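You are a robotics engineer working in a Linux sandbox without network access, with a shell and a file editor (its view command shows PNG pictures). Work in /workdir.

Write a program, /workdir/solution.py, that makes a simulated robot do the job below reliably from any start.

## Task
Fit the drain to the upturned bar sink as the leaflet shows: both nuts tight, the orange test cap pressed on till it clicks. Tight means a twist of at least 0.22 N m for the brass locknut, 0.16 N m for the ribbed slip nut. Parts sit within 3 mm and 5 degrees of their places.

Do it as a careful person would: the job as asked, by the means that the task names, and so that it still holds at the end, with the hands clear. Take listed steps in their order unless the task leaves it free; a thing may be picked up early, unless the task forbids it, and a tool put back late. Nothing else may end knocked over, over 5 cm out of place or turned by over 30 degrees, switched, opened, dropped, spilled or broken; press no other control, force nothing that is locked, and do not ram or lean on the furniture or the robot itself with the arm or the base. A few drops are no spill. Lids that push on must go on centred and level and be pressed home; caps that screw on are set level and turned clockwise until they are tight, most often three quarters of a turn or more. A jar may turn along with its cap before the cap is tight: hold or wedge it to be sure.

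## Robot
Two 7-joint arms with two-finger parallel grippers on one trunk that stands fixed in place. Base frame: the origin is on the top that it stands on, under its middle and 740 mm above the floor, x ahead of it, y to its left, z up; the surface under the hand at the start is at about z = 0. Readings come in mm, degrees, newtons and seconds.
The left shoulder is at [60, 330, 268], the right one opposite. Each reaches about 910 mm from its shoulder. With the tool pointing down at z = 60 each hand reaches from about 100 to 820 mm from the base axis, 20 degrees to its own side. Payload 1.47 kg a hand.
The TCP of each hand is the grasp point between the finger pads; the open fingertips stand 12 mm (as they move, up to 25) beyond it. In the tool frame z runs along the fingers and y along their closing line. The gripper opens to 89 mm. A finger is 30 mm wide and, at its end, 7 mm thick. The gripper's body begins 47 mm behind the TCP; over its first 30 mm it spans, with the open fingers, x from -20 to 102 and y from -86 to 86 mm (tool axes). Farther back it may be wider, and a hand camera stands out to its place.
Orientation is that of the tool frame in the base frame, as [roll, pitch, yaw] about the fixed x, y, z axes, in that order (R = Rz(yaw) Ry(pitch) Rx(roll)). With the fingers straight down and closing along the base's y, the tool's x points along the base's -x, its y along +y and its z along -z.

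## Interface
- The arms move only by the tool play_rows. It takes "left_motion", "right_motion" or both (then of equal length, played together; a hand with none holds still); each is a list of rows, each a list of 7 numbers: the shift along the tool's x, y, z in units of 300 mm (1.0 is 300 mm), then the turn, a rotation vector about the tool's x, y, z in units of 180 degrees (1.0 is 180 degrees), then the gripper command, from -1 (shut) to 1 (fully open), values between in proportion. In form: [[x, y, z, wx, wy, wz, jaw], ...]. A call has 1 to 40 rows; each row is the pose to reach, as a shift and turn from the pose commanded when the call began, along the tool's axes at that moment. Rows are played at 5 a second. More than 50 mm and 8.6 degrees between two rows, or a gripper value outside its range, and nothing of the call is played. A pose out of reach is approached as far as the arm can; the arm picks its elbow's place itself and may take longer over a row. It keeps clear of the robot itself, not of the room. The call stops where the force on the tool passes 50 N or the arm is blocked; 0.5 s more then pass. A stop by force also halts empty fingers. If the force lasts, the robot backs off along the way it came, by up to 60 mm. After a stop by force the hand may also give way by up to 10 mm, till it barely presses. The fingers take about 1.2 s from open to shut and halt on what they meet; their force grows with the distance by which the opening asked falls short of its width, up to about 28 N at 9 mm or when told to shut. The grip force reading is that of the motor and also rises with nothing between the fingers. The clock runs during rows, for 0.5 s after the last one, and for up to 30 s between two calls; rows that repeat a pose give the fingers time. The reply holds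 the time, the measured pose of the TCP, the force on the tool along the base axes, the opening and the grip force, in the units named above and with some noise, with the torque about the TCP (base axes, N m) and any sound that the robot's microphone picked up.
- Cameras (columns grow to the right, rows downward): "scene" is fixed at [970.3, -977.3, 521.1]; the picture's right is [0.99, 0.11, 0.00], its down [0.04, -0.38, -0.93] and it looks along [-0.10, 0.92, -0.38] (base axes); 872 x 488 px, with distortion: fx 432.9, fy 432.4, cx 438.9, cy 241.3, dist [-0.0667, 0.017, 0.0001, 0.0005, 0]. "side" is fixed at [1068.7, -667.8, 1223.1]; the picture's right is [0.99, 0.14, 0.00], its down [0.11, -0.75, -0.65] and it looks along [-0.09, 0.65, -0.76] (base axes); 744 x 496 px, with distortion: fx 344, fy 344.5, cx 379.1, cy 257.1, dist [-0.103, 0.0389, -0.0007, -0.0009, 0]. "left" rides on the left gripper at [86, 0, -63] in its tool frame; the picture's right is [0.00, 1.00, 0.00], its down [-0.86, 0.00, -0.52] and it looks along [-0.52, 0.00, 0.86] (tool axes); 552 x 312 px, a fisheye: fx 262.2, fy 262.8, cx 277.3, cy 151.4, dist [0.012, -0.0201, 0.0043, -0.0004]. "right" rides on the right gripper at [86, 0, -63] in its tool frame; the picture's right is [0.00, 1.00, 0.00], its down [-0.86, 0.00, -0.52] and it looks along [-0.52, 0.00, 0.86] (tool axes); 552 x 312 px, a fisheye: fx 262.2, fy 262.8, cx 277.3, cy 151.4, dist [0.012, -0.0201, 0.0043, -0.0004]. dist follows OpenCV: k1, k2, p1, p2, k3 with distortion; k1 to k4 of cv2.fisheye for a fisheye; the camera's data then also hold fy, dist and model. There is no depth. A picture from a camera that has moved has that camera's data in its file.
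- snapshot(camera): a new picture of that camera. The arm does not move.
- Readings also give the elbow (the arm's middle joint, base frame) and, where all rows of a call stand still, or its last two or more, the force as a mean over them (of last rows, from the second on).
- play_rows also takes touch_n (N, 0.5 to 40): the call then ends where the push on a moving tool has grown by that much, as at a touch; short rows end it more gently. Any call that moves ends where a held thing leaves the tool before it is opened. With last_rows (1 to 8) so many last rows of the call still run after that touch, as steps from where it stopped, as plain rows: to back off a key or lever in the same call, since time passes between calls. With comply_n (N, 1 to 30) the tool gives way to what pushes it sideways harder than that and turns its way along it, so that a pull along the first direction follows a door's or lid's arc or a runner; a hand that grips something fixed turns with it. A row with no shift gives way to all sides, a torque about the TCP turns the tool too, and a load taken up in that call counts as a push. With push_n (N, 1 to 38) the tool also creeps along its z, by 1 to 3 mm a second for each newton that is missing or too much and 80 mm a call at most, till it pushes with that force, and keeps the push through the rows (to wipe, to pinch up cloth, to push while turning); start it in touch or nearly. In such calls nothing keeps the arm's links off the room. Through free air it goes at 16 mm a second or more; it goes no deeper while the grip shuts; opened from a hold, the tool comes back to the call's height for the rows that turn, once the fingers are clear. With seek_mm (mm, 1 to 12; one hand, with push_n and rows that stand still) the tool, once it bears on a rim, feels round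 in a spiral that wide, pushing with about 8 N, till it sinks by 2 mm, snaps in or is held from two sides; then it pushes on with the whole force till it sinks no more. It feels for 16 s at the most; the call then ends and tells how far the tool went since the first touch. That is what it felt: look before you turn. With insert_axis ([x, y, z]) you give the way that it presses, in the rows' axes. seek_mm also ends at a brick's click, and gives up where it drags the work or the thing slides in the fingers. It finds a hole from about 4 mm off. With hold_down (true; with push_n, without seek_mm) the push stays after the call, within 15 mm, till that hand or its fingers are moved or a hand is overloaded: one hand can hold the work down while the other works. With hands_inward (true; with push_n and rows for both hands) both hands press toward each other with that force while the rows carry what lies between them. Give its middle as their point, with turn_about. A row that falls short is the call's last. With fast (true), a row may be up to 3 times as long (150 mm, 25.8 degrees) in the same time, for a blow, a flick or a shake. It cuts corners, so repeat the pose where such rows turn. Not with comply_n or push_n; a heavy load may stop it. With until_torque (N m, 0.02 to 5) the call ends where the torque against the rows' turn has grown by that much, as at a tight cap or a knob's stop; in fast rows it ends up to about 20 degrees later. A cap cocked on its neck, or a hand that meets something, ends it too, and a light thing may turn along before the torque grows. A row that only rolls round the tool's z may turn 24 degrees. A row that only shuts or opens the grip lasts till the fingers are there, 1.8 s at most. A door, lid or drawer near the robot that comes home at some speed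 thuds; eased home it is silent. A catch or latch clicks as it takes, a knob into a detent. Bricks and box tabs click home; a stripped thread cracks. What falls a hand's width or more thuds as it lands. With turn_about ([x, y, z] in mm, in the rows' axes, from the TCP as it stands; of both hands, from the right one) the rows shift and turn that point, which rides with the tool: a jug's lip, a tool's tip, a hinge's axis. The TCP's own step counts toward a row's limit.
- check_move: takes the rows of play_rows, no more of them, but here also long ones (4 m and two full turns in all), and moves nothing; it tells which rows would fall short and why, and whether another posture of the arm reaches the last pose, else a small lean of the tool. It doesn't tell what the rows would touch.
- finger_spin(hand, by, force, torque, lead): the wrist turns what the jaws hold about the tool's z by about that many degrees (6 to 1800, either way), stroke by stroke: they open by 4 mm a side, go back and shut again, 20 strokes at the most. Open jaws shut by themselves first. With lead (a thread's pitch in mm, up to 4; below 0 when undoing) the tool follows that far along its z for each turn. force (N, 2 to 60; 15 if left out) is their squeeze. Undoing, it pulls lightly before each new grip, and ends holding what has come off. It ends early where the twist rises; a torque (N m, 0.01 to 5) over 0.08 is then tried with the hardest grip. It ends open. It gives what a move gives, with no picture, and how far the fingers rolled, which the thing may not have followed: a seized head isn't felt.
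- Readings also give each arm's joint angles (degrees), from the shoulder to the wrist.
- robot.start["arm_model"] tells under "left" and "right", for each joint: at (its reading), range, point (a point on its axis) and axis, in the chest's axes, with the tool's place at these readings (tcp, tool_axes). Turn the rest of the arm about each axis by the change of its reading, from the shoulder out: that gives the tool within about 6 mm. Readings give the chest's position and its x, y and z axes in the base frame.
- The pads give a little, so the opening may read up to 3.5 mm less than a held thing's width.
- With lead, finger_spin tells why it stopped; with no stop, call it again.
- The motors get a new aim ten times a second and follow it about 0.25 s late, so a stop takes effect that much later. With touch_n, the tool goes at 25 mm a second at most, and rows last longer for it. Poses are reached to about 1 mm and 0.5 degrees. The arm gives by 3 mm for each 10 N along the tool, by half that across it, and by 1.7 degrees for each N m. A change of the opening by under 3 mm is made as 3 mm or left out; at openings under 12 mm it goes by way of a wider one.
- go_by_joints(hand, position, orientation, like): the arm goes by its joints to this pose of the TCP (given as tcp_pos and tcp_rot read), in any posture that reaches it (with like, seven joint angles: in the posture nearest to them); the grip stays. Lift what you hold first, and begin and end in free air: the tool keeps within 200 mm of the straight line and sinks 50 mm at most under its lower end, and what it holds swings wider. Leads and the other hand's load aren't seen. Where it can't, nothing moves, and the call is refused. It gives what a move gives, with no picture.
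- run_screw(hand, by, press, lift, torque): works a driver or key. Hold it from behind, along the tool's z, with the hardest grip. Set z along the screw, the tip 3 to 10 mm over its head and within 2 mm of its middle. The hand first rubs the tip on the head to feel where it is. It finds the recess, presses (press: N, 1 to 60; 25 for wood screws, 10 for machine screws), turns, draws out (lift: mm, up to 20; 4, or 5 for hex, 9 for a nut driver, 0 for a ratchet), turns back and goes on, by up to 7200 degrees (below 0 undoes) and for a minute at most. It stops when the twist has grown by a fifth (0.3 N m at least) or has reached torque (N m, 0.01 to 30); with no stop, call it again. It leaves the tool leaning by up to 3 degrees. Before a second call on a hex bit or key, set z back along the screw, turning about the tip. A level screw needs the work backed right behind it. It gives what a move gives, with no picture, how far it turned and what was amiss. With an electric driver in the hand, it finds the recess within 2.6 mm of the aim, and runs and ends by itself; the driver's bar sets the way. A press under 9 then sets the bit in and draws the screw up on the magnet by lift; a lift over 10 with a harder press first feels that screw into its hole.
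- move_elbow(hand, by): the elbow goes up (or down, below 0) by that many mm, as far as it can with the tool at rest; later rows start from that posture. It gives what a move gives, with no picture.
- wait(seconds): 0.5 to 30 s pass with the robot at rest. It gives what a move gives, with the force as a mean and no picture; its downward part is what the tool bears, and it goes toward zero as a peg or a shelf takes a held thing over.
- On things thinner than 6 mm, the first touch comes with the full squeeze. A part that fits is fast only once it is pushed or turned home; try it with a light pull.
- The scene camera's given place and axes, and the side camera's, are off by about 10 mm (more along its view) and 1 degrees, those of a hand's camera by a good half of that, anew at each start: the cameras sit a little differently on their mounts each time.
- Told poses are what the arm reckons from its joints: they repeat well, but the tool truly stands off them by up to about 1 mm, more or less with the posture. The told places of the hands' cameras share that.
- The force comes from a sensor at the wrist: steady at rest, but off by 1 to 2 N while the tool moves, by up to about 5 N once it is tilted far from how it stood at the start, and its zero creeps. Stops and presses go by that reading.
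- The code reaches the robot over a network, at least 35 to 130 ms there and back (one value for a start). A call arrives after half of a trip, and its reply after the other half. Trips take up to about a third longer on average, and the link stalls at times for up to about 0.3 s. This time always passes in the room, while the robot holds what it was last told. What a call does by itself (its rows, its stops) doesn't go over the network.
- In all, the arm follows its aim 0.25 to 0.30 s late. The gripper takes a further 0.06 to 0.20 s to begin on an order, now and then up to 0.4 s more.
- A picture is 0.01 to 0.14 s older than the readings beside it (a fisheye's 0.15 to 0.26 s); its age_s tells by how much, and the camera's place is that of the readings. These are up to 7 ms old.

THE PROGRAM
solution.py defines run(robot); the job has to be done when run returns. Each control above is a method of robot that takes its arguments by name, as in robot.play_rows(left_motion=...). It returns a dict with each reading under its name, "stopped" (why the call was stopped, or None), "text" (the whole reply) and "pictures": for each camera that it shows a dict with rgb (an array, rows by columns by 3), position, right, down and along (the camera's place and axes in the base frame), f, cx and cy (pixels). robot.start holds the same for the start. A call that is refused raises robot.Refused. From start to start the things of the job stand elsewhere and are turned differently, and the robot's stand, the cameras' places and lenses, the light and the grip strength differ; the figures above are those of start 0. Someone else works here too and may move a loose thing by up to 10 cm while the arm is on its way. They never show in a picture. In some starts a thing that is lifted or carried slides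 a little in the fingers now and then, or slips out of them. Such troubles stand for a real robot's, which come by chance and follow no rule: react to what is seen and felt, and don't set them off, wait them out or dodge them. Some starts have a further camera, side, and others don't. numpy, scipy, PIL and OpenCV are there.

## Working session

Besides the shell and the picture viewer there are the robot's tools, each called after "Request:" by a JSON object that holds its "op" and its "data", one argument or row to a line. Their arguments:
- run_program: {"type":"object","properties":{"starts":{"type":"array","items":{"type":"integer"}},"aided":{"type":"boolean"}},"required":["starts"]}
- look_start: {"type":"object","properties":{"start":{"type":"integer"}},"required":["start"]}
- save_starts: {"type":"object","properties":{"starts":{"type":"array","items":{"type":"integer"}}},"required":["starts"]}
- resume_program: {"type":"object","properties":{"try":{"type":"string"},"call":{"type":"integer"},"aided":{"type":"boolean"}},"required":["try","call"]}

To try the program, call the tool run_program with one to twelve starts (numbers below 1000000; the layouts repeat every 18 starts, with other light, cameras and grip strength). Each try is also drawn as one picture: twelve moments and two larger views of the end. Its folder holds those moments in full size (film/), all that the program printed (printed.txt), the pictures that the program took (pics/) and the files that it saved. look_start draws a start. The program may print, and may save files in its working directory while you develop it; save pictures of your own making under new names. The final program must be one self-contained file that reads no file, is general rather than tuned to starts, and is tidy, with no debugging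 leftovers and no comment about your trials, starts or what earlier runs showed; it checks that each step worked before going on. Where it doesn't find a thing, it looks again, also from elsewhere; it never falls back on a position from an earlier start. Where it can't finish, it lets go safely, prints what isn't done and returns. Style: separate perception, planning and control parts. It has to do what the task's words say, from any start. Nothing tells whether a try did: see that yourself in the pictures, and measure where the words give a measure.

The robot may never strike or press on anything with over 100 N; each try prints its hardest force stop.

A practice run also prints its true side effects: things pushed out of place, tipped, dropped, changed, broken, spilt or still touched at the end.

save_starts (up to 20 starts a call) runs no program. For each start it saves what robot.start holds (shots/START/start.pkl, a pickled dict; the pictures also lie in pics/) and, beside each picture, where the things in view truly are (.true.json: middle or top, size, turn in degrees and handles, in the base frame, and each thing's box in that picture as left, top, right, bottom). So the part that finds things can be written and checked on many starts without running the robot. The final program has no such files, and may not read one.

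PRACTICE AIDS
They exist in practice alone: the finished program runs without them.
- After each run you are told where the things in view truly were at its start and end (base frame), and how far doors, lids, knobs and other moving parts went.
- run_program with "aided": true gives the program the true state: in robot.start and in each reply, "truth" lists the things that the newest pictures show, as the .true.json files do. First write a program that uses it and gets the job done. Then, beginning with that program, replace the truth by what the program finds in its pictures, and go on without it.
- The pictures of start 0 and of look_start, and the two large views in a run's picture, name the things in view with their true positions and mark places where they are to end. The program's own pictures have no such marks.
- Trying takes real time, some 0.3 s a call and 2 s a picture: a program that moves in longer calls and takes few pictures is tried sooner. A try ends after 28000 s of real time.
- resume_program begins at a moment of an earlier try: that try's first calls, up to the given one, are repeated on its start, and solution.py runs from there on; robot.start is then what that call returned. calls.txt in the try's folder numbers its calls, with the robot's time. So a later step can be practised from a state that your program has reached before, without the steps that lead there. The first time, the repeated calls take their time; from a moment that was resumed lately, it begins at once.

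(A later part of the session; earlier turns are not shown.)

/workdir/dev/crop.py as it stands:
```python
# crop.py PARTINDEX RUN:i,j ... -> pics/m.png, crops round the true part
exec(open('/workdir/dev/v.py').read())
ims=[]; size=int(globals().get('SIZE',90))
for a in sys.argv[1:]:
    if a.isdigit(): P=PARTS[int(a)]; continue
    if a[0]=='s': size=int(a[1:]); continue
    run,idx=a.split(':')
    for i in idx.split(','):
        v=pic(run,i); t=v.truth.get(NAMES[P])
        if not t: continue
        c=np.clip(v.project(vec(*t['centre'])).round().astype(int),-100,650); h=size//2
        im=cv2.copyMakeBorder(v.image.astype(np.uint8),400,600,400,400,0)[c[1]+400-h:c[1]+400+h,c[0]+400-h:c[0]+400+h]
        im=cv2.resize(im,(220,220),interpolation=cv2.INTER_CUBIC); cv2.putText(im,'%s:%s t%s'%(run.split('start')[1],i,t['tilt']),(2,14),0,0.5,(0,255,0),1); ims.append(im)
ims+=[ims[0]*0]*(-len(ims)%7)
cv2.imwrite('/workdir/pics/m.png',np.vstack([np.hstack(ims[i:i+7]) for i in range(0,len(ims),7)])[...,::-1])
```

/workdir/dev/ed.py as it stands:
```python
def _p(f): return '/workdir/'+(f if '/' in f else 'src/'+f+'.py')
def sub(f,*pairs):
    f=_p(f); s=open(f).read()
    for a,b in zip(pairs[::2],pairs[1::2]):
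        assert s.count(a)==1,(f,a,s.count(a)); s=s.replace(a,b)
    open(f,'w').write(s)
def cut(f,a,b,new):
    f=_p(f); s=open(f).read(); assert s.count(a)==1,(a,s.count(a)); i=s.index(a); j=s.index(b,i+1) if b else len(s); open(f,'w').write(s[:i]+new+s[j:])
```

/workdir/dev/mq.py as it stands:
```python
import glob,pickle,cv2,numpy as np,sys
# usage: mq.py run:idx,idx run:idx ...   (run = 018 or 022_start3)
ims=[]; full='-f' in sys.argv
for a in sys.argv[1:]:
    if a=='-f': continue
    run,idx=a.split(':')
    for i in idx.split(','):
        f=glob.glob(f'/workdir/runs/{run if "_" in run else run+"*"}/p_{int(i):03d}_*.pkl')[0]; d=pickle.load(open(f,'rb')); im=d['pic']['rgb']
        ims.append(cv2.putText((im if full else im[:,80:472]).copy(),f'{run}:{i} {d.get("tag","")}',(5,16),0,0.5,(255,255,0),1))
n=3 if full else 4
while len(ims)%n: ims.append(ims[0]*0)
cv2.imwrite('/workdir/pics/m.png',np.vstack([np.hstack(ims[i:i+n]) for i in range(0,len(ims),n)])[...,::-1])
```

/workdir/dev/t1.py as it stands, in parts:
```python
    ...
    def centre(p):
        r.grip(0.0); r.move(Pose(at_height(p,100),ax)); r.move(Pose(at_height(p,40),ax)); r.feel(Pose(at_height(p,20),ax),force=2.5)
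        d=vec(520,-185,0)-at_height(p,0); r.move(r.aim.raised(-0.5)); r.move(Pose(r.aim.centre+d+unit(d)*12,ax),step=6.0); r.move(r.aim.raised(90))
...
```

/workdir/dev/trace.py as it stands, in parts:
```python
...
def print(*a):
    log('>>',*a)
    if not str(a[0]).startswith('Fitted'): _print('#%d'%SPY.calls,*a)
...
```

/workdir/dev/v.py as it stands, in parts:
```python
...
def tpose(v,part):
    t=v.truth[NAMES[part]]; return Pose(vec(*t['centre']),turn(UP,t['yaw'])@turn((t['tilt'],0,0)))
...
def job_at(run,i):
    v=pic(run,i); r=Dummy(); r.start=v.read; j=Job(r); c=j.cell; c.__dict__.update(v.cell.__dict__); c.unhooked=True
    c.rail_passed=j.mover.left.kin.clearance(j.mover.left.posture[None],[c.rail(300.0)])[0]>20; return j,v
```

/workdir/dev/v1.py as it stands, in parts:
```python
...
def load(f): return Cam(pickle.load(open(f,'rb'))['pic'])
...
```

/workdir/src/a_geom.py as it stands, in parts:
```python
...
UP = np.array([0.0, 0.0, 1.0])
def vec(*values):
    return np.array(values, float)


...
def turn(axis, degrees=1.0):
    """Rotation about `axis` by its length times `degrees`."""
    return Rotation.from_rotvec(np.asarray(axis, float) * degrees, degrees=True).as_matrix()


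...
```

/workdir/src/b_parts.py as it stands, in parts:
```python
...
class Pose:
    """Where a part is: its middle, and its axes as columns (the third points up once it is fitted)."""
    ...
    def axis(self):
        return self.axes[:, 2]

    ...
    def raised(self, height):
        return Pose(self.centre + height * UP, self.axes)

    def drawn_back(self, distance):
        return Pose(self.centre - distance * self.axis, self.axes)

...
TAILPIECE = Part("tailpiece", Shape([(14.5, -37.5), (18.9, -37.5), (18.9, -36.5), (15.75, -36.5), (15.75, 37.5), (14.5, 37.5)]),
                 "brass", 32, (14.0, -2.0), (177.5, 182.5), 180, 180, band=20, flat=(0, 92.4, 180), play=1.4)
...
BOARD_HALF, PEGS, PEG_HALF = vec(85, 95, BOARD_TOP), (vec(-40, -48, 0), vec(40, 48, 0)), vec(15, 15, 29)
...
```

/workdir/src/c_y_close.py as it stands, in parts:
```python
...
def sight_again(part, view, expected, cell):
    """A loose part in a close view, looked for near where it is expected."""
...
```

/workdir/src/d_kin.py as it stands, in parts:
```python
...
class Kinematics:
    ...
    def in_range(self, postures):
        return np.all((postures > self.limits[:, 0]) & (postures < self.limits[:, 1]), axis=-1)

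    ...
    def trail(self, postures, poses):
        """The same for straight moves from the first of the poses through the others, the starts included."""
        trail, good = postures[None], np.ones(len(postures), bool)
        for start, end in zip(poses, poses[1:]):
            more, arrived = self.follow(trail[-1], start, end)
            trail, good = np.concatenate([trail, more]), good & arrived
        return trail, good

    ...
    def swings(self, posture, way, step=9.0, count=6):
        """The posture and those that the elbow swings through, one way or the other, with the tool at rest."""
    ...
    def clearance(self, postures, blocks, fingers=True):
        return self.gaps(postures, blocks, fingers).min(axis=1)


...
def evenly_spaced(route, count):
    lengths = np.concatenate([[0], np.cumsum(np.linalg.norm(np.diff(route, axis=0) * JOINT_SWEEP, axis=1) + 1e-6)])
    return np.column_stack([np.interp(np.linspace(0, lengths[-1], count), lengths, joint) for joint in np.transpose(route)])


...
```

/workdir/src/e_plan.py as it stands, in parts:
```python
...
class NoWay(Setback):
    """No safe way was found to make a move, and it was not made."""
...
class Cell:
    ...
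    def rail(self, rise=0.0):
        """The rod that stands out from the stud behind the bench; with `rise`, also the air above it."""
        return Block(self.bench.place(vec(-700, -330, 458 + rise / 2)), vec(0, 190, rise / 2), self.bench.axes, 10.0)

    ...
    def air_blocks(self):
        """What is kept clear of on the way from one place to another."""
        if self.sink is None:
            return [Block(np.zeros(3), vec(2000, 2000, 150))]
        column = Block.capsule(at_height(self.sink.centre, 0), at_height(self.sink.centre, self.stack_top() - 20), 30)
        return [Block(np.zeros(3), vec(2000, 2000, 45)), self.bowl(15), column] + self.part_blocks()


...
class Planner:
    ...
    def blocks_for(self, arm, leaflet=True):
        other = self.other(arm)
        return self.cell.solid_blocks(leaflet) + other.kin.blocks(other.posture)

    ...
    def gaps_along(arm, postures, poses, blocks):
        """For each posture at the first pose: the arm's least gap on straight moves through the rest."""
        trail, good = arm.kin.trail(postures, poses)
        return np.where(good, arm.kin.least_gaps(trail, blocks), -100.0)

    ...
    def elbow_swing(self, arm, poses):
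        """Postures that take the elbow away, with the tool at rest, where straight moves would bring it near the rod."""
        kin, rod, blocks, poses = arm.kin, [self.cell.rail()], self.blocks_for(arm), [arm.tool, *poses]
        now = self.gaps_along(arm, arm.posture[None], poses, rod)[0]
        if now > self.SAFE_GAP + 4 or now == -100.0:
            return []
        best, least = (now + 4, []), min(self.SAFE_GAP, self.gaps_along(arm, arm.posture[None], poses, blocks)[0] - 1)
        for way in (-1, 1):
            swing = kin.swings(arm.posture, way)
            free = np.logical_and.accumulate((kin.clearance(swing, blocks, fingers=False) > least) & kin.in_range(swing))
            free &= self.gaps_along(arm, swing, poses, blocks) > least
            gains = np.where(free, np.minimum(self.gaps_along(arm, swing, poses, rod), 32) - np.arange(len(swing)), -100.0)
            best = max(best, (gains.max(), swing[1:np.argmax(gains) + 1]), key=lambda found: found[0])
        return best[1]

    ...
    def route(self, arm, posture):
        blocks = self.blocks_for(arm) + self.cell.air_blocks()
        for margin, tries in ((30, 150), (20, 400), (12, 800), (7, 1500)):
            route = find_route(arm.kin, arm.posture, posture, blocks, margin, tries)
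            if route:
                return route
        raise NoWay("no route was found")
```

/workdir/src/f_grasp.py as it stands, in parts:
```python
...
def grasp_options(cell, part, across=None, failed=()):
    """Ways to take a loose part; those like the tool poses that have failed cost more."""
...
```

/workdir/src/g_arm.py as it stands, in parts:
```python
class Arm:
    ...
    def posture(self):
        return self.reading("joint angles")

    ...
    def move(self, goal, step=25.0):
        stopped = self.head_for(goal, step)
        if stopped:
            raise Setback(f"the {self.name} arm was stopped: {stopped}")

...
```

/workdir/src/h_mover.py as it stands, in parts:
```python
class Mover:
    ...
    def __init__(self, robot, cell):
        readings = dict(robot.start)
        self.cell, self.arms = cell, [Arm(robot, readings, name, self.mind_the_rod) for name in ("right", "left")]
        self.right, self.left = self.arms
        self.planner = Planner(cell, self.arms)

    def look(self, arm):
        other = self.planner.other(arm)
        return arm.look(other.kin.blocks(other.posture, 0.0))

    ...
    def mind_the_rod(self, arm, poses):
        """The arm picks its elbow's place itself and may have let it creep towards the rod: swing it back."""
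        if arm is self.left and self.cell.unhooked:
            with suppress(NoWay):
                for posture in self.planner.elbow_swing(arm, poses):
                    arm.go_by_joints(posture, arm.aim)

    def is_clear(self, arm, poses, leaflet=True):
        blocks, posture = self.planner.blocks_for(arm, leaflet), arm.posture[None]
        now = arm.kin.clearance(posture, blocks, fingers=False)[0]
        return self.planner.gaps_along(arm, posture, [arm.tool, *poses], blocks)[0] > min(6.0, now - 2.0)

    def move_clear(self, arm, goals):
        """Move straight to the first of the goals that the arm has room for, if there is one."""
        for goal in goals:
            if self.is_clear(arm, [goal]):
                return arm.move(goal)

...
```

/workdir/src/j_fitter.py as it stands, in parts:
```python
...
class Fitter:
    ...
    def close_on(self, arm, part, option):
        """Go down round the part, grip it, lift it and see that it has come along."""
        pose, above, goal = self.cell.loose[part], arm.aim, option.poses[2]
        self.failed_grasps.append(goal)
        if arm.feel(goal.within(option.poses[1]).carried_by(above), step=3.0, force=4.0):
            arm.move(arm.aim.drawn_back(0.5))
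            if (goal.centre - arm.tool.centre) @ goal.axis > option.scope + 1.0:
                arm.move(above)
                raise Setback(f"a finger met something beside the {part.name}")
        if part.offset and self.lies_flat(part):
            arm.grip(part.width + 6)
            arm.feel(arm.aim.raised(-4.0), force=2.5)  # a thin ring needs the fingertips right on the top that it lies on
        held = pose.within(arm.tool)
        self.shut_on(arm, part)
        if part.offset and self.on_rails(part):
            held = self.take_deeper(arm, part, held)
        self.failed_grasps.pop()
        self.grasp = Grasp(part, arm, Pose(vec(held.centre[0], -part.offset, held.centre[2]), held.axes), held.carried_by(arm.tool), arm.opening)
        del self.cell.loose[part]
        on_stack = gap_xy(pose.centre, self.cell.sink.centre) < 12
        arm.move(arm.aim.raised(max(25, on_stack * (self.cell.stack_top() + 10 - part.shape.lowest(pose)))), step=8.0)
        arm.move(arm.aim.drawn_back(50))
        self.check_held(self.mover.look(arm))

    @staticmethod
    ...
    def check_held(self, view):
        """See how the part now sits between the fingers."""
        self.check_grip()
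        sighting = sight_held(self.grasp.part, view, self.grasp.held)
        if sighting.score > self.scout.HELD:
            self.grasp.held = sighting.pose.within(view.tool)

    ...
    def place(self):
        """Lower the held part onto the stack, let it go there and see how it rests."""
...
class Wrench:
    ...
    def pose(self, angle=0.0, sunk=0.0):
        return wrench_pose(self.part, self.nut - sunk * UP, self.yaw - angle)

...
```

```bash
cd /workdir; sed -n 1,265p src/d_kin.py
```

```text
# Capsules round the right arm's links at zero joint angles: link, two ends (from the shoulder), radius.
LINK_CAPSULES = [
    (0, (0, 30, 0), (0, 85, 0), 48), (1, (0, 85, 0), (0, 85, 85), 47), (1, (0, 85, 85), (0, 0, 110), 48),
    (1, (0, 0, 110), (0, 0, 200), 46), (2, (0, 0, 200), (52, 0, 293), 46), (2, (5, 45, 282), (5, 45, 288), 51),
    (2, (52, 0, 293), (52, -75, 293), 45),
    (3, (52, -75, 293), (-15, -75, 360), 43), (3, (-15, -75, 360), (-25, 0, 385), 43),
    (3, (-25, 0, 385), (-25, 0, 476), 42), (4, (-25, 0, 476), (-25, -55, 570), 41),
    (4, (-25, -55, 570), (-25, -55, 635), 41), (5, (-25, 0, 635), (-101, 0, 635), 41),
    (5, (-101, 0, 635), (-101, 0, 732), 41)]
# Capsules round the hand in the tool frame: body, knuckles, camera, its bracket, the box opposite.
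HAND_CAPSULES = [
    ((0, 0, -150), (0, 0, -88), 42), ((0, -68, -62), (0, 68, -62), 19), ((88, -12, -66), (88, 12, -66), 20),
    ((40, 0, -100), (85, 0, -75), 15), ((-45, 0, -105), (-45, 0, -85), 22)]
# Capsules round the open fingers and what they may hold; these count only on the way through free air.
FINGER_CAPSULES = [((0, -55, -45), (0, -48, 8), 16), ((0, 55, -45), (0, 48, 8), 16), ((0, 0, 10), (0, 0, 30), 32)]
JOINT_MARGIN = 9.0
JOINT_SWEEP = vec(1, 1, 0.8, 0.8, 0.4, 0.4, 0.2)


def balls_along(a, b, radius):
    return np.linspace(a, b, int(np.linalg.norm(np.subtract(b, a)) / (0.7 * radius)) + 2)


class Kinematics:
    """One arm's chain of joints and the spheres that enclose it; postures are rows of seven angles."""

    def __init__(self, start, hand):
        model = start["arm_model"][hand]
        origin, chest = np.array(start["chest position"], float), np.array(start["chest axes"], float).T
        self.points = np.array(model["point"], float) @ chest.T + origin
        self.axes = unit(np.array(model["axis"], float)) @ chest.T
        self.limits = np.array(model["range"], float) + vec(JOINT_MARGIN, -JOINT_MARGIN)
        rot, shift = (a[0] for a in self.frames(-np.array([model["at"]], float)))
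        self.points = np.einsum("jab,jb->ja", rot, self.points) + shift
        self.axes = np.einsum("jab,jb->ja", rot, self.axes)
        self.tcp = rot[6] @ (chest @ model["tcp"] + origin) + shift[6]
        self.tool = Rotation.from_matrix(rot[6] @ chest @ np.array(model["tool_axes"], float).T).as_matrix()
        self.shoulder = self.points[0]
        mirror = vec(1, 1 if hand == "right" else -1, 1)
        self.capsules = [(link, self.shoulder + mirror * a, self.shoulder + mirror * b, r) for link, a, b, r in LINK_CAPSULES]
        self.capsules += [(6, self.tcp + self.tool @ a, self.tcp + self.tool @ b, r) for a, b, r in HAND_CAPSULES + FINGER_CAPSULES]
        balls = [(link, centre, r) for link, a, b, r in self.capsules for centre in balls_along(a, b, r)]
        self.ball_link, self.ball_centre, self.ball_radius = (np.array(column) for column in zip(*balls))
        self.finger_ball_count = sum(len(balls_along(*capsule)) for capsule in FINGER_CAPSULES)
        self.column = Block.capsule(at_height(self.shoulder, 0), self.shoulder, 55)

    def frames(self, postures):
        count = len(postures)
        rot, shift = np.empty((count, 7, 3, 3)), np.empty((count, 7, 3))
        r, s = np.tile(np.eye(3), (count, 1, 1)), np.zeros((count, 3))
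        for j in range(7):
            k = np.cross(np.eye(3), self.axes[j])
            angle = np.radians(postures[:, j])[:, None, None]
            step = np.eye(3) + np.sin(angle) * k + (1 - np.cos(angle)) * (k @ k)
            s = s + np.einsum("nab,nb->na", r, self.points[j] - step @ self.points[j])
            r = r @ step
            rot[:, j], shift[:, j] = r, s
        return rot, shift

    def pose(self, posture):
        rot, shift = self.frames(np.atleast_2d(posture))
        return Pose(rot[0, 6] @ self.tcp + shift[0, 6], rot[0, 6] @ self.tool)

    def step_to(self, postures, tool):
        """One least-motion step of each posture towards a tool pose, and the error (mm) before it."""
        rot, shift = self.frames(postures)
        tcp = rot[:, 6] @ self.tcp + shift[:, 6]
        error = np.hstack([(tool.centre - tcp) / 1000, np.radians(turn_between(rot[:, 6] @ self.tool, tool.axes))])
        axes = np.einsum("njab,jb->nja", rot, self.axes)
        levers = (tcp[:, None] - np.einsum("njab,jb->nja", rot, self.points) - shift) / 1000
        jacobian = np.concatenate([np.cross(axes, levers), axes], axis=2)
        gram = np.swapaxes(jacobian, 1, 2) @ jacobian + 1e-5 * np.eye(6)
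        step = np.degrees((jacobian @ np.linalg.solve(gram, error[..., None]))[..., 0])
        step /= np.maximum(np.abs(step).max(axis=1, keepdims=True) / 25.0, 1.0)
        return postures + step, np.linalg.norm(error * vec(1000, 1000, 1000, 200, 200, 200), axis=1)

    def in_range(self, postures):
        return np.all((postures > self.limits[:, 0]) & (postures < self.limits[:, 1]), axis=-1)

    def may_reach(self, tool):
        return np.linalg.norm(tool.centre - 269 * tool.axis - self.shoulder) < 725

    def postures_for(self, tool):
        """A spread of elbow-up postures that all put the tool at this pose."""
        sign = self.axes[0, 2]
        aim = bearing(tool.centre - 269 * tool.axis - self.shoulder)
        wrist = wrap(sign * (aim - bearing(np.cross(tool.axes[:, 1], -UP))))
        seeds = np.array([(first, lean, wrap(sign * aim - first), 110, 0, 70, wrist)
                          for first in range(-165, 166, 15) for lean in (-45, -15, 15, 45)], float)
        for _ in range(14):
            seeds, error = self.step_to(seeds, tool)
        seeds = wrap(seeds)
        seeds = seeds[(error < 0.5) & self.in_range(seeds) & (seeds[:, 3] > 30) & (np.abs(seeds[:, 4]) < 120)]
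        return seeds[np.unique(np.round(seeds[:, :3] / 7), axis=0, return_index=True)[1]]

    def follow(self, postures, start, end):
        """The postures (steps by starts by joints) that rows between two poses lead through, and which arrive."""
        trail, good = [], np.ones(len(postures), bool)
        for tool in poses_between(start, end, 25, 10):
            for _ in range(3):
                postures, error = self.step_to(postures, tool)
            good &= (error < 1.0) & np.all((postures > self.limits[:, 0] - 4) & (postures < self.limits[:, 1] + 4), axis=1)
            trail.append(postures)
        return np.array(trail), good

    def trail(self, postures, poses):
        """The same for straight moves from the first of the poses through the others, the starts included."""
        trail, good = postures[None], np.ones(len(postures), bool)
        for start, end in zip(poses, poses[1:]):
            more, arrived = self.follow(trail[-1], start, end)
            trail, good = np.concatenate([trail, more]), good & arrived
        return trail, good

    def least_gaps(self, trail, blocks):
        return self.clearance(trail.reshape(-1, 7), blocks, fingers=False).reshape(len(trail), -1).min(axis=0)

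    def swings(self, posture, way, step=9.0, count=6):
        """The posture and those that the elbow swings through, one way or the other, with the tool at rest."""
        tool, postures, direction = self.pose(posture), [posture], vec(way, 0, -way, 0, 0, 0, 0)
        for _ in range(count):
            moved = postures[-1][None] + step * direction / np.abs(direction).max()
            for _ in range(4):
                moved = self.step_to(moved, tool)[0]
            direction = moved[0] - postures[-1]
            postures.append(moved[0])
        return np.array(postures)

    def balls(self, postures):
        rot, shift = self.frames(postures)
        return np.einsum("nsab,sb->nsa", rot[:, self.ball_link], self.ball_centre) + shift[:, self.ball_link]

    def blocks(self, posture, margin=15.0):
        """This arm as obstacles for the other one."""
        rot, shift = (a[0] for a in self.frames(np.array([posture], float)))
        return [self.column] + [Block.capsule(rot[j] @ a + shift[j], rot[j] @ b + shift[j], r + margin)
                                for j, a, b, r in self.capsules]

    def gaps(self, postures, blocks, fingers=True):
        """For each posture, its gap to the arm's own base and to each of the blocks."""
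        used = slice(None if fingers else -self.finger_ball_count)
        balls, radii, links = self.balls(postures)[:, used], self.ball_radius[used], self.ball_link[used]
        low, high = balls.min(axis=0), balls.max(axis=0)
        gaps = np.full((len(postures), len(blocks) + 1), 100.0)
        for i, block in enumerate(blocks):
            extent = np.abs(block.axes) @ block.half + block.radius + 100.0
            close = np.all((block.centre + extent > low) & (block.centre - extent < high), axis=1)
            if close.any():
                gaps[:, i] = (block.distance(balls[:, close]) - radii[close]).min(axis=1)
        far, near = links >= 4, links <= 1
        squares = np.sum(balls ** 2, axis=2)
        own = np.sqrt(squares[:, far, None] + squares[:, None, near] - 2 * balls[:, far] @ np.swapaxes(balls[:, near], 1, 2))
        own = np.minimum((own - radii[near]).min(axis=2), self.column.distance(balls[:, far])) - radii[far] - 10.0
        gaps[:, -1] = own.min(axis=1)
        return np.minimum(gaps, 100.0)

    def shoulder_room(self, start, blocks):
        """A test for postures: whether the upper arm can get to them from the start without squeezing past a block."""
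        def cell_of(postures):
            return tuple(np.round((postures[..., :2] + (180, 120)) / 3).astype(int).T)

        balls, radii = self.upper_arm
        free = np.min([(block.distance(balls) - radii).min(axis=1) for block in blocks], axis=0).reshape(121, 81) > 13
        nearest = ndimage.distance_transform_edt(~free, return_distances=False, return_indices=True)
        regions = ndimage.label(free)[0]
        own = regions == regions[tuple(nearest[(slice(None), *cell_of(start))])]
        return lambda postures: own[cell_of(postures)]

    @cached_property
    def upper_arm(self):
        """Centres and radii of the upper arm's spheres, for the first two joints in steps of three degrees."""
        postures = np.array([(first, second, 0, 0, 0, 0, 0) for first in range(-180, 181, 3) for second in range(-120, 121, 3)], float)
        return self.balls(postures)[:, self.ball_link <= 1], self.ball_radius[self.ball_link <= 1]

    def clearance(self, postures, blocks, fingers=True):
        return self.gaps(postures, blocks, fingers).min(axis=1)


def poses_between(start, end, step, degrees):
    """Evenly spaced tool poses after `start` up to `end`, on a straight line."""
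    change = np.concatenate([end.centre - start.centre, turn_between(start.axes, end.axes)])
    count = int(max(np.linalg.norm(change[:3]) / step, np.linalg.norm(change[3:]) / degrees)) + 1
    return [start.nudged(change * (i + 1) / count) for i in range(count)]


def joint_line(a, b):
    return a + (b - a) * np.linspace(0, 1, int(np.abs(b - a).max() / 2.5) + 2)[:, None]


def find_route(kin, start, goal, blocks, margin, tries=1500):
    """Postures from start to goal whose joint-space segments keep the margin, or None (RRT-connect)."""
    ends = np.array([start, goal])
    allowance = np.minimum(kin.clearance(ends, blocks) - 1.0, margin)

    def clear_count(line):
        away = np.abs(line[:, None] - ends).max(axis=2)
        need = np.minimum((allowance + 0.6 * np.maximum(away - 3.0, 0.0)).min(axis=1), margin)
        bad = np.flatnonzero(kin.clearance(line, blocks) < need)
        return bad[0] if len(bad) else len(line)

    def is_clear(a, b):
        line = joint_line(a, b)
        return clear_count(line) == len(line)

    def grow(tree, target):
        nodes = np.array([node for node, _ in tree])
        parent = int(np.argmin(((nodes - target) ** 2) @ vec(4, 4, 2, 2, 0.5, 0.5, 0.1)))
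        line = joint_line(nodes[parent], target)
        count = clear_count(line)
        if count < len(line) and count < 4:
            return None
        tree.append((line[-1] if count == len(line) else line[count - 2], parent))
        return count == len(line)

    def trace(tree):
        index, nodes = len(tree) - 1, []
        while index is not None:
            node, index = tree[index]
            nodes.append(node)
        return nodes

    if is_clear(start, goal):
        return [goal]
    random = np.random.default_rng(1)
    trees = [(start, None)], [(goal, None)]
    for attempt in range(tries):
        first, second = trees[attempt % 2], trees[1 - attempt % 2]
        seed = first[random.integers(len(first))][0] if random.random() < 0.6 else start + (goal - start) * random.random()
        target = np.clip(seed + random.normal(size=7) * vec(30, 18, 35, 20, 20, 20, 20), *kin.limits.T)
        if grow(first, target) is not None and grow(second, first[-1][0]):
            route = trace(trees[0])[::-1] + trace(trees[1])[1:]
            break
    else:
        return None
    for _ in range(120):
        if len(route) < 3:
            break
        i, j = np.sort(random.choice(len(route) - 1, 2, replace=False))
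        a, b = (route[k] + (route[k + 1] - route[k]) * random.random() for k in (i, j))
        if is_clear(a, b):
            route = route[:i + 1] + [a, b] + route[j + 1:]
    short, i = [], 0
    while i < len(route) - 1:
        i = next(j for j in range(len(route) - 1, i, -1) if j == i + 1 or is_clear(route[i], route[j]))
        short.append(route[i])
    return short


def evenly_spaced(route, count):
    lengths = np.concatenate([[0], np.cumsum(np.linalg.norm(np.diff(route, axis=0) * JOINT_SWEEP, axis=1) + 1e-6)])
    return np.column_stack([np.interp(np.linspace(0, lengths[-1], count), lengths, joint) for joint in np.transpose(route)])


def widen(kin, route, blocks, count=33, rounds=120):
    """The route, pushed away from the blocks like an elastic band."""
    route = evenly_spaced(route, count)
    smoothing = np.linalg.inv(np.eye(count - 2) * 5 - 2 * np.eye(count - 2, k=1) - 2 * np.eye(count - 2, k=-1))
    for pace in np.linspace(2.0, 0.2, rounds):
        probes = route[1:-1, None] + np.vstack([np.zeros(7), 0.3 * np.eye(7)])
        gaps = kin.gaps(probes.reshape(-1, 7), blocks).reshape(count - 2, 8, -1)
        urge = np.exp(-np.maximum(gaps[:, :1], 5.0) / 9.0)
        push = np.sum((gaps[:, 1:] - gaps[:, :1]) / 0.3 * urge, axis=2) + 0.02 * np.diff(route, 2, axis=0)
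        step = smoothing @ push / JOINT_SWEEP
        route[1:-1] = np.clip(route[1:-1] + pace * step / max(np.abs(step).max(), 0.2), *kin.limits.T)
        route = evenly_spaced(route, count)
    return route
```

```bash
cd /workdir; cat src/g_arm.py
```

```text
class Arm:
    """Control of one arm. It keeps the last readings and the pose that was last commanded."""

    def __init__(self, robot, readings, name, prepare):
        self.robot, self.readings, self.name = robot, readings, name
        self.prepare = prepare  # is told of each straight move beforehand
        self.kin = Kinematics(readings, name)
        self.aim, self.asked_opening = self.tool, self.opening
        self.mount = self.wood = None
        self.snaps = 0

    def reading(self, key):
        return np.array(self.readings[f"{self.name}_{key}"], float)

    @property
    def tool(self):
        return Pose(self.reading("tcp_pos"), Rotation.from_euler("xyz", self.reading("tcp_rot"), degrees=True).as_matrix())

    @property
    def posture(self):
        return self.reading("joint angles")

    @property
    def opening(self):
        return float(self.reading("width"))

    @property
    def force(self):
        return self.reading("ft_force")

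    def twist_about(self, point):
        """Torque (N m) with which the tool is held back when it turns clockwise about an upright line through the point."""
        return (self.reading("wrist_torque") + np.cross(self.tool.centre - point, self.force) / 1000)[2]

    def call(self, control, **arguments):
        try:
            reply = getattr(self.robot, control)(**arguments)
        except self.robot.Refused as refusal:
            raise NoWay(f"{control} was refused: {refusal}") from refusal
        self.readings.update(reply)
        self.snaps += any(line.startswith("heard") and ("snap" in line or "click" in line) for line in reply["text"].splitlines())
        return reply

    def play(self, poses, **options):
        """Lead the tool through the poses, one a row. Returns why it stopped early, or None."""
        jaw = float(np.clip(self.asked_opening / 44.4 - 1, -1, 1))
        for first in range(0, len(poses), 40):
            steps = [pose.within(self.aim) for pose in poses[first:first + 40]]
            rows = [[*map(float, step.centre / 300), *map(float, turn_between(np.eye(3), step.axes) / 180), jaw] for step in steps]
            reply = self.call("play_rows", **{f"{self.name}_motion": rows}, **options)
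            stopped = reply["stopped"] or ("out of reach" if "out of reach" in reply["text"] else None)
            self.aim = self.tool if stopped else poses[first:first + 40][-1]
            if stopped:
                return stopped
        return None

    def head_for(self, goal, step, **options):
        """Go straight towards the goal; open fingers go on when something that they brushed comes free of them."""
        self.prepare(self, [goal])
        for _ in range(3):
            stopped = self.play(poses_between(self.aim, goal, step, 8.0), **options)
            if not (stopped and "left the tool" in stopped and self.asked_opening):
                break
        return stopped

    def move(self, goal, step=25.0):
        stopped = self.head_for(goal, step)
        if stopped:
            raise Setback(f"the {self.name} arm was stopped: {stopped}")

    def feel(self, goal, step=1.5, force=3.5):
        """Move slowly towards the goal until something is touched; whether that happened."""
        return self.head_for(goal, step, touch_n=force) is not None

    def settle(self, goal):
        """Move there, and work off what the arm falls short by."""
        self.move(goal)
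        for _ in range(3):
            miss = np.concatenate([goal.centre - self.tool.centre, turn_between(self.tool.axes, goal.axes)])
            if np.linalg.norm(miss[:3]) < 0.35:
                break
            self.move(self.aim.nudged(0.8 * miss))

    def shift(self, offset, step=25.0):
        self.move(Pose(self.aim.centre + offset, self.aim.axes), step)

    def grip(self, opening):
        if opening != self.asked_opening:
            self.asked_opening = opening
            self.play([self.aim])

    def go_by_joints(self, posture, goal=None):
        goal = goal or self.kin.pose(posture)
        angles = Rotation.from_matrix(goal.axes).as_euler("xyz", degrees=True)
        stopped = self.call("go_by_joints", hand=self.name, position=goal.centre.tolist(), orientation=angles.tolist(),
                            like=posture.tolist())["stopped"]
        self.aim = self.tool if stopped else goal
        if stopped:
            raise Setback(f"the {self.name} arm was stopped: {stopped}")

    def rest(self, seconds=0.5):
        self.call("wait", seconds=seconds)

    def look(self, screens):
        """A picture from the hand's camera, once the arm is at rest."""
        self.rest()
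        view = View(self.robot.snapshot(camera=self.name)["pictures"][self.name], self.tool, self.opening, screens, self.wood)
        return view if self.mount is None else view.remount(self.mount)
```

```bash
cd /workdir; cat > /tmp/rod.py <<'E'
exec(open('/workdir/dev/v.py').read())
def calls(run):
    f=open(f'/workdir/runs/{run}/calls.pkl','rb'); C={}
    while True:
        try: n,name,k,r=pickle.load(f)
        except EOFError: return C
        C[n]=(name,k,r)
for run,p,a,b in (('061_start139',39,350,376),('061_start143',29,262,280)):
    j,v=job_at(run,p); C=calls(run); kin=j.mover.left.kin; rod=[j.cell.rail()]; print(run,'passed',j.cell.rail_passed, j.cell.rail().centre)
    for n in range(a,b):
        name,k,r=C[n]
        if name in('snapshot','wait') or k.get('hand')=='right': continue
        q=np.array(r['left_joint angles']); 
        s='%d %s q%s gap %.0f'%(n,name[:4],q.round().astype(int),kin.clearance(q[None],rod)[0])
        if 'like' in k: s+=' like %s gap %.0f'%(np.round(k['like']).astype(int),kin.clearance(np.array([k['like']]),rod)[0])
        elif 'left_motion' in k and n>a:
            q0=np.array(C[n-1][2]['left_joint angles']); t,_=kin.trail(q0[None],[kin.pose(q0),kin.pose(q)]); s+=' pred %s gap %.0f'%(t[-1,0].round().astype(int),kin.clearance(t[-1],rod)[0])
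        print(s)
E
python /tmp/rod.py
```

```text
061_start139 passed False [ -1.63 322.34 458.04]
351 go_b q[-154  -22  119  102   22   80   -5] gap 69 like [-153  -22  119  102   21   79   -5] gap 69
352 go_b q[-140  -19  116  120   20   76    3] gap 52 like [-144  -16  120  120   18   75    6] gap 48
353 play q[-140  -19  116  120   20   76    3] gap 52 pred [-140  -19  116  120   20   76    3] gap 52Traceback (most recent call last):
  File "/tmp/rod.py", line 17, in <module>
    q0=np.array(C[n-1][2]['left_joint angles']); t,_=kin.trail(q0[None],[kin.pose(q0),kin.pose(q)]); s+=' pred %s gap %.0f'%(t[-1,0].round().astype(int),kin.clearance(t[-1],rod)[0])
                ~~~~~~~~~^^^^^^^^^^^^^^^^^^^^^
KeyError: 'left_joint angles'
```

```bash
cd /workdir; sed -i "s/q0=np.array(C\[n-1\]\[2\]\['left_joint angles'\])/q0=last/; s/        print(s)/        print(s); last=q/" /tmp/rod.py; python /tmp/rod.py
```

```text
061_start139 passed False [ -1.63 322.34 458.04]
351 go_b q[-154  -22  119  102   22   80   -5] gap 69 like [-153  -22  119  102   21   79   -5] gap 69
352 go_b q[-140  -19  116  120   20   76    3] gap 52 like [-144  -16  120  120   18   75    6] gap 48
353 play q[-140  -19  116  120   20   76    3] gap 52 pred [-140  -19  116  120   20   76    3] gap 52
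356 play q[-126   -6  107  141   14   50    9] gap 19 pred [-127   -6  108  141   13   49   10] gap 19
357 play q[-125   -6  106  141   12   49   10] gap 19 pred [-125   -6  106  141   13   49   10] gap 19
360 play q[-126   -7  107  141   14   50    9] gap 20 pred [-126   -7  107  141   14   50    9] gap 20
361 play q[-126   -7  107  141   14   50    9] gap 20 pred [-126   -7  107  141   14   50    9] gap 20
362 play q[-124   -6  106  141   12   49   10] gap 18 pred [-125   -6  106  141   12   49   11] gap 18
363 play q[-126   -7  107  141   14   50    8] gap 20 pred [-126   -7  107  141   14   49    8] gap 20
364 play q[-136  -17  119  143   29   44   -3] gap 46 pred [-135  -18  119  143   30   44   -3] gap 46
365 play q[-136  -17  119  143   29   44   -3] gap 46 pred [-136  -17  119  143   29   44   -3] gap 46
366 play q[-128  -11  111  143   21   46    4] gap 30 pred [-129  -11  111  143   20   46    4] gap 29
367 play q[-122    3  103  140    1   52   18] gap 1 pred [-118    4   99  140    0   52   20] gap -0
368 play q[-122    3  103  140    2   52   18] gap 1
374 go_b q[-120   -8  101  138   14   53    9] gap 20 like [-126   -7  123  117    3   67   13] gap 20
375 go_b q[-124  -12  120  120   15   63   24] gap 28 like [-125  -11  121  120   14   63   24] gap 27
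061_start143 passed False [302.26 585.26 458.03]
262 go_b q[ 146  -58 -136   50   -7   81   72] gap 28 like [ 147  -57 -138   51   -5   81   71] gap 30
263 go_b q[ 147  -57 -136   49   -7   81   91] gap 29 like [ 146  -57 -137   50   -7   81   91] gap 28
264 go_b q[ 146  -57 -135   50   -8   80  111] gap 25 like [ 147  -56 -138   50   -6   80  111] gap 29
265 go_b q[ 146  -55 -138   51   -6   79  130] gap 26 like [ 147  -55 -138   50   -5   80  130] gap 29
266 go_b q[ 141  -56 -143   57   -7   83  127] gap 10 like [ 143  -55 -147   56   -4   84  125] gap 12
267 play q[ 141  -56 -143   56   -7   84  127] gap 13 pred [ 141  -56 -143   56   -7   84  127] gap 13
270 play q[ 142  -51 -146   75  -10   67  144] gap 13 pred [ 143  -51 -147   75   -9   67  143] gap 12
271 play q[ 142  -51 -146   74  -10   68  144] gap 14 pred [ 142  -51 -146   74  -10   67  143] gap 14
272 play q[ 142  -51 -146   75  -10   67  143] gap 12 pred [ 142  -51 -146   75  -10   67  143] gap 12
273 play q[ 142  -51 -146   75  -10   67  143] gap 13 pred [ 142  -51 -146   75  -10   67  143] gap 13
276 go_b q[ 146  -46 -148   76  -16   71  142] gap -5 like [ 159  -29 -159   78  -30   82  136] gap -1
277 play q[ 146  -46 -147   72  -16   76  141] gap -3 pred [ 146  -45 -148   72  -15   76  141] gap -4
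278 go_b q[ 146  -46 -147   72  -16   76  141] gap -3 like [ 150  -40 -129   74  -19   78  120] gap 8
279 go_b q[ 149  -40 -132   74  -18   77  124] gap 7 like [ 149  -41 -132   74  -19   77  123] gap 8
```

```bash
cd /workdir; cat > /tmp/e10.py <<'E'
exec(open('/workdir/dev/ed.py').read())
sub('d_kin','''    allowance = np.minimum(kin.clearance(ends, blocks) - 1.0, margin)
''','''    allowance = np.minimum(kin.gaps(ends, blocks) - 1.0, margin)  # for each block, as near as the ends are to it
''','''        need = np.minimum((allowance + 0.6 * np.maximum(away - 3.0, 0.0)).min(axis=1), margin)
        bad = np.flatnonzero(kin.clearance(line, blocks) < need)
''','''        need = np.minimum((allowance + 0.6 * np.maximum(away[..., None] - 3.0, 0.0)).min(axis=1), margin)
        bad = np.flatnonzero(np.any(kin.gaps(line, blocks) < need, axis=1))
''','''    def in_range(self, postures):
        return np.all((postures > self.limits[:, 0]) & (postures < self.limits[:, 1]), axis=-1)
''','''    def in_range(self, postures, slack=0.0):
        return np.all((postures > self.limits[:, 0] - slack) & (postures < self.limits[:, 1] + slack), axis=-1)
''','''(error < 1.0) & np.all((postures > self.limits[:, 0] - 4) & (postures < self.limits[:, 1] + 4), axis=1)''','''(error < 1.0) & self.in_range(postures, 4.0)''')
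sub('e_plan','& kin.in_range(swing))','& kin.in_range(swing, 4.0))')
sub('h_mover','name, self.mind_the_rod)','name, self.prepare)','''    def is_clear(self, arm, poses, leaflet=True):
''','''    def prepare(self, arm, poses):
        """Before any straight move: it is not made if it would take the arm to the rod."""
        self.mind_the_rod(arm, poses)
        if self.cell.unhooked:
            gaps = arm.kin.clearance(arm.kin.trail(arm.posture[None], [arm.tool, *poses])[0][:, 0], [self.cell.rail()], fingers=False)
            if gaps.min() < min(5.0, gaps[0] - 1.0):
                raise NoWay(f"the {arm.name} arm would come too near the rod")

    def is_clear(self, arm, poses, leaflet=True):
''')
sub('j_fitter','''        arm.move(arm.aim.drawn_back(50))
        self.check_held(self.mover.look(arm))
''','''        self.mover.move_clear(arm, [arm.aim.drawn_back(50), arm.aim.raised(30)])
        self.check_held(self.mover.look(arm))
''')
E
cat > /tmp/rod2.py <<'E'
exec(open('/tmp/rod.py').read().split('for run,p')[0])
j,v=job_at('061_start143',29); a=j.mover.left; pl=j.mover.planner
blocks=pl.blocks_for(a)+j.cell.air_blocks(); print('start gaps',a.kin.gaps(a.posture[None],blocks)[0].round().astype(int).clip(-99,99).min(), 'rod',a.kin.clearance(a.posture[None],[j.cell.rail()]))
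t=time.time(); r=pl.route(a,vec(29,31,-52,106,52,54,27)); print(np.round(r),time.time()-t, a.kin.clearance(evenly_spaced([a.posture]+list(r),200),[j.cell.rail()]).min())
j,v=job_at('061_start139',39); a=j.mover.left; C=calls('061_start139'); a.readings.update(C[366][2]); a.aim=a.tool; print(a.kin.limits[3])
print(np.round(j.mover.planner.elbow_swing(a,[a.aim.drawn_back(50)])))
E
sed -i '1i import time' /tmp/rod2.py; python /tmp/rod2.py; python /tmp/e10.py; echo after; python /tmp/rod2.py
```

```text
start gaps -25 rod [13.18]
[[ 159.  -29. -159.   78.  -30.   82.  136.]
 [  29.   31.  -52.  106.   52.   54.   27.]] 0.3638770580291748 -16.187707353860972
[  6. 172.]
[]
after
start gaps -25 rod [13.18]
[[ 155.  -52. -146.   38.    7.   65.  155.]
 [ 157.  -21. -131.   45.   13.   64.  106.]
 [  29.   31.  -52.  106.   52.   54.   27.]] 1.911938190460205 13.175196853475114
[  6. 172.]
[]
```

```bash
cd /workdir; cat > /tmp/rod3.py <<'E'
exec(open('/tmp/rod.py').read().split('for run,p')[0])
j,v=job_at('061_start139',39); a=j.mover.left; C=calls('061_start139'); a.readings.update(C[366][2]); a.aim=a.tool; pl=j.mover.planner
poses=[a.tool,a.aim.drawn_back(50)]; blocks=pl.blocks_for(a); rod=[j.cell.rail()]
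for way in (-1,1):
    s=a.kin.swings(a.posture,way); print(s.round().astype(int)); print('now',a.kin.clearance(s,blocks,fingers=False).round(),np.argmin(a.kin.gaps(s,blocks,False),axis=1),'along',pl.gaps_along(a,s,poses,blocks).round(),'rod',pl.gaps_along(a,s,poses,rod).round())
E
python /tmp/rod3.py
```

```text
[[-128  -11  111  143   21   46    4]
 [-135   -9  118  144   17   45    7]
 [-145   -6  127  144   13   44    9]
 [-154   -5  136  144   11   44   11]
 [-163   -5  145  144   10   44   12]
 [-172   -4  154  144    9   44   13]
 [-181   -4  163  144    8   44   14]]
now [30. 27. 24. 23. 22. 21. 20.] [1 1 1 1 1 1 1] along [-100.   -4.   -2.   -1.   -0. -100. -100.] rod [-100.   -4.   -2.   -1.   -0. -100. -100.]
[[-128  -11  111  143   21   46    4]
 [-125  -14  107  143   24   47    1]
 [-119  -21  102  142   33   50   -5]
 [-116  -29   99  141   41   55  -12]
 [-115  -39   96  140   49   61  -18]
 [-114  -48   94  139   56   68  -23]
 [-113  -57   92  139   62   76  -27]]
now [30. 31. 26. 21. 11.  2. -9.] [1 7 7 7 7 7 7] along [-100. -100.   11.   10.    6.   -1.   -9.] rod [-100. -100.   22.   35.   51.   69.   74.]
```

```bash
cd /workdir; sed -n '/^#394/,/^#476/p' runs/061_start134/log.txt | cut -c1-200 | head -50; python dev/crop.py 4 061_start134:38,39,40,41,42,43 s140
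```

```text
#394 p44 604s    stopped go_by_joints stopped (left hand): the held thing left the tool; the commanded pose is now the measured one
#394 p44 604s    text go_by_joints ['heard: thud', 'stopped (left hand): the held thing left the tool; the commanded pose is now the measured one']
#394 p44 604s >> Setback: the left arm was stopped: stopped (left hand): the held thing left the tool; the commanded pose is now the measured one.
#394 p44 604s >> Setback: the tailpiece is not in the hand.
#397 p44 610s start left c32/26 q[-114  -24   79  110   24   76    2] [487.5 514.1 279.3] t180.0 y45 
#399 p45 611s find_board ([489.  359.2  -0. ] t0.0 y90, 0.88) 
#399 p45 611s note_loose  cap[630 341  14]5  nut[352 293  13]3 iece[490 301  23]85 
#401 p45 619s start right c11/6 q[ 81  64 -42  50  17  63  57] [463.4 300.8 139. ] t156.0 y0 
#403 p46 620s sight_again tailpiece [491.9 305.   26.3] t92.4 y-104 s=1.44| err [-0.1  1.  -0.7] t92 y132.0 
#403 p46 620s look_closer [491.9 305.1  26.3] t92.4 y-104 
#407 p46 629s start right c10/6 q[ 49  48   4  68  17  47 -49] [491.9 278.3 142.2] t156.0 y90 
#409 p47 630s sight_again tailpiece [491.5 304.8  26.4] t92.4 y-104 s=1.57| err [-0.5  0.8 -0.6] t92 y132.0 
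#409 p47 630s look_closer [491.5 304.8  26.3] t92.4 y-104 
#409 p47 630s examine None [6s]
#409 p47 630s >> Setback: no safe way there was found.
#412 p47 638s park True right 
#415 p47 641s park True left 
#417 p47 644s start right c3/0 q[ 78  23 -44  61   1  83  39] [514.6  78.4 463.1] t156.0 y0 
#423 p48 653s start right c3/0 q[ 63  25 -42  56  38  92 -59] [497.7  95.3 463.1] t156.0 y90 
#425 p49 654s find_sink ([498.7  78.4 140. ] t0.0 y73, 0.81) 
#428 p49 659s start right c2/0 q[ 60  34 -30  66  17  84  32] [531.7  78.4 273.8] t180.0 y0 
#430 p50 660s sight_stack [499.1  78.8 140. ] t0.0 y73 s=0.53| err [ 1.1  0.8 -0. ] t0 y-107.0 
#432 p50 664s park True right 
#434 p50 666s start left c14/12 q[-127  -27  116   89   25   80  -14] [612.5 304.8 279.3] t180.0 y0 
#436 p51 667s find_board ([488.8 359.9  -0. ] t0.0 y90, 0.62) 
#436 p51 667s note_loose  cap[630 341  14]5  nut[352 293  13]3 iece[488 303  21]93 
#438 p51 673s park True left 
#440 p51 676s start right c12/6 q[ 81  64 -42  49  17  63  57] [461.5 303.4 137.2] t156.0 y0 
#442 p52 677s sight_again tailpiece [492.2 304.9  26.3] t92.4 y76 s=1.49| err [ 0.2  0.9 -0.7] t92 y132.0 
#442 p52 677s look_closer [492.3 304.8  26.3] t92.4 y76 
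#448 p52 687s start right c10/6 q[ 49  48   4  68  17  47 -49] [492.3 278.1 142.2] t156.0 y90 
#450 p53 688s sight_again tailpiece [491.5 305.   26.4] t92.4 y71 s=1.55| err [-0.5  1.  -0.6] t92 y132.0 
#450 p53 688s look_closer [491.6 305.1  26.4] t92.4 y71 
#450 p53 688s examine None [7s]
#450 p53 688s >> Setback: no safe way there was found.
#454 p53 698s start right c13/6 q[ 78  63 -35  46  11  64  60] [464.8 305.1 142.2] t156.0 y0 
#456 p54 699s sight_again tailpiece [492.1 304.8  26.3] t92.4 y71 s=1.54| err [ 0.1  0.8 -0.7] t92 y132.0 
#456 p54 699s look_closer [492.1 304.8  26.3] t92.4 y71 
#462 p54 710s start right c10/6 q[ 49  48   4  68  17  47 -49] [492.1 278.  142.2] t156.0 y90 
#464 p55 711s sight_again tailpiece [491.3 305.   26.4] t92.4 y71 s=1.56| err [-0.7  1.  -0.6] t92 y132.0 
#464 p55 711s look_closer [491.4 305.   26.3] t92.4 y71 
#464 p55 711s examine None [7s]
#464 p55 711s >> Setback: no safe way there was found.
#467 p55 720s start right c13/6 q[ 78  63 -35  46  11  64  60] [464.6 305.  142.2] t156.0 y0 
#469 p56 721s sight_again tailpiece [492.2 305.   26.3] t92.4 y71 s=1.54| err [ 0.2  1.  -0.7] t92 y132.0 
#469 p56 721s look_closer [492.2 305.   26.3] t92.4 y71 
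#474 p56 731s start right c10/6 q[ 49  48   4  68  17  47 -49] [492.2 278.2 142.2] t156.0 y90 
#476 p57 732s sight_again tailpiece [491.6 305.1  26.4] t92.4 y71 s=1.57| err [-0.4  1.1 -0.6] t92 y132.0 
```

View /workdir/pics/m.png

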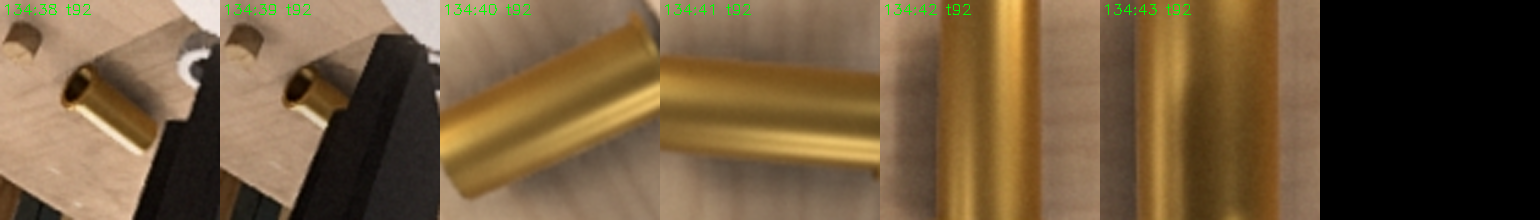

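```bash
cd /workdir; python dev/mq.py 061_start134:46,47; cat > /tmp/g.py <<'E'
exec(open('/workdir/dev/v.py').read())
j,v=job_at('061_start134',48); c=j.cell; j2,v2=job_at('061_start134',47)
p=Pose(vec(491.5,304.8,26.3),turn(UP,-104)@turn((92.4,0,0)))
j,v=job_at('061_start134',56); c=j.cell; print(c.loose.keys() and [(k.name,x.centre.round(),x.axis.round(2)) for k,x in c.loose.items()], [c.board.place(p).round() for p in PEGS])
j,v=job_at('061_start134',55); c=j.cell
s=sight_again(TAILPIECE,v,tpose(v,TAILPIECE),c); print(s.pose.centre,s.pose.axis); c.loose[TAILPIECE]=s.pose; print(len(grasp_options(c,TAILPIECE)))
E
python /tmp/g.py
```

```text
[('test cap', array([630., 341.,  14.]), array([-0.06,  0.07,  1.  ])), ('slip nut', array([352., 293.,  13.]), array([ 0.02, -0.05,  1.  ])), ('tailpiece', array([491., 305.,  26.]), array([ 0.92, -0.39, -0.04]))] [array([537., 321.,   0.]), array([441., 401.,  -0.])]
[492.51 304.6   26.35] [-0.92  0.38 -0.04]
18
```

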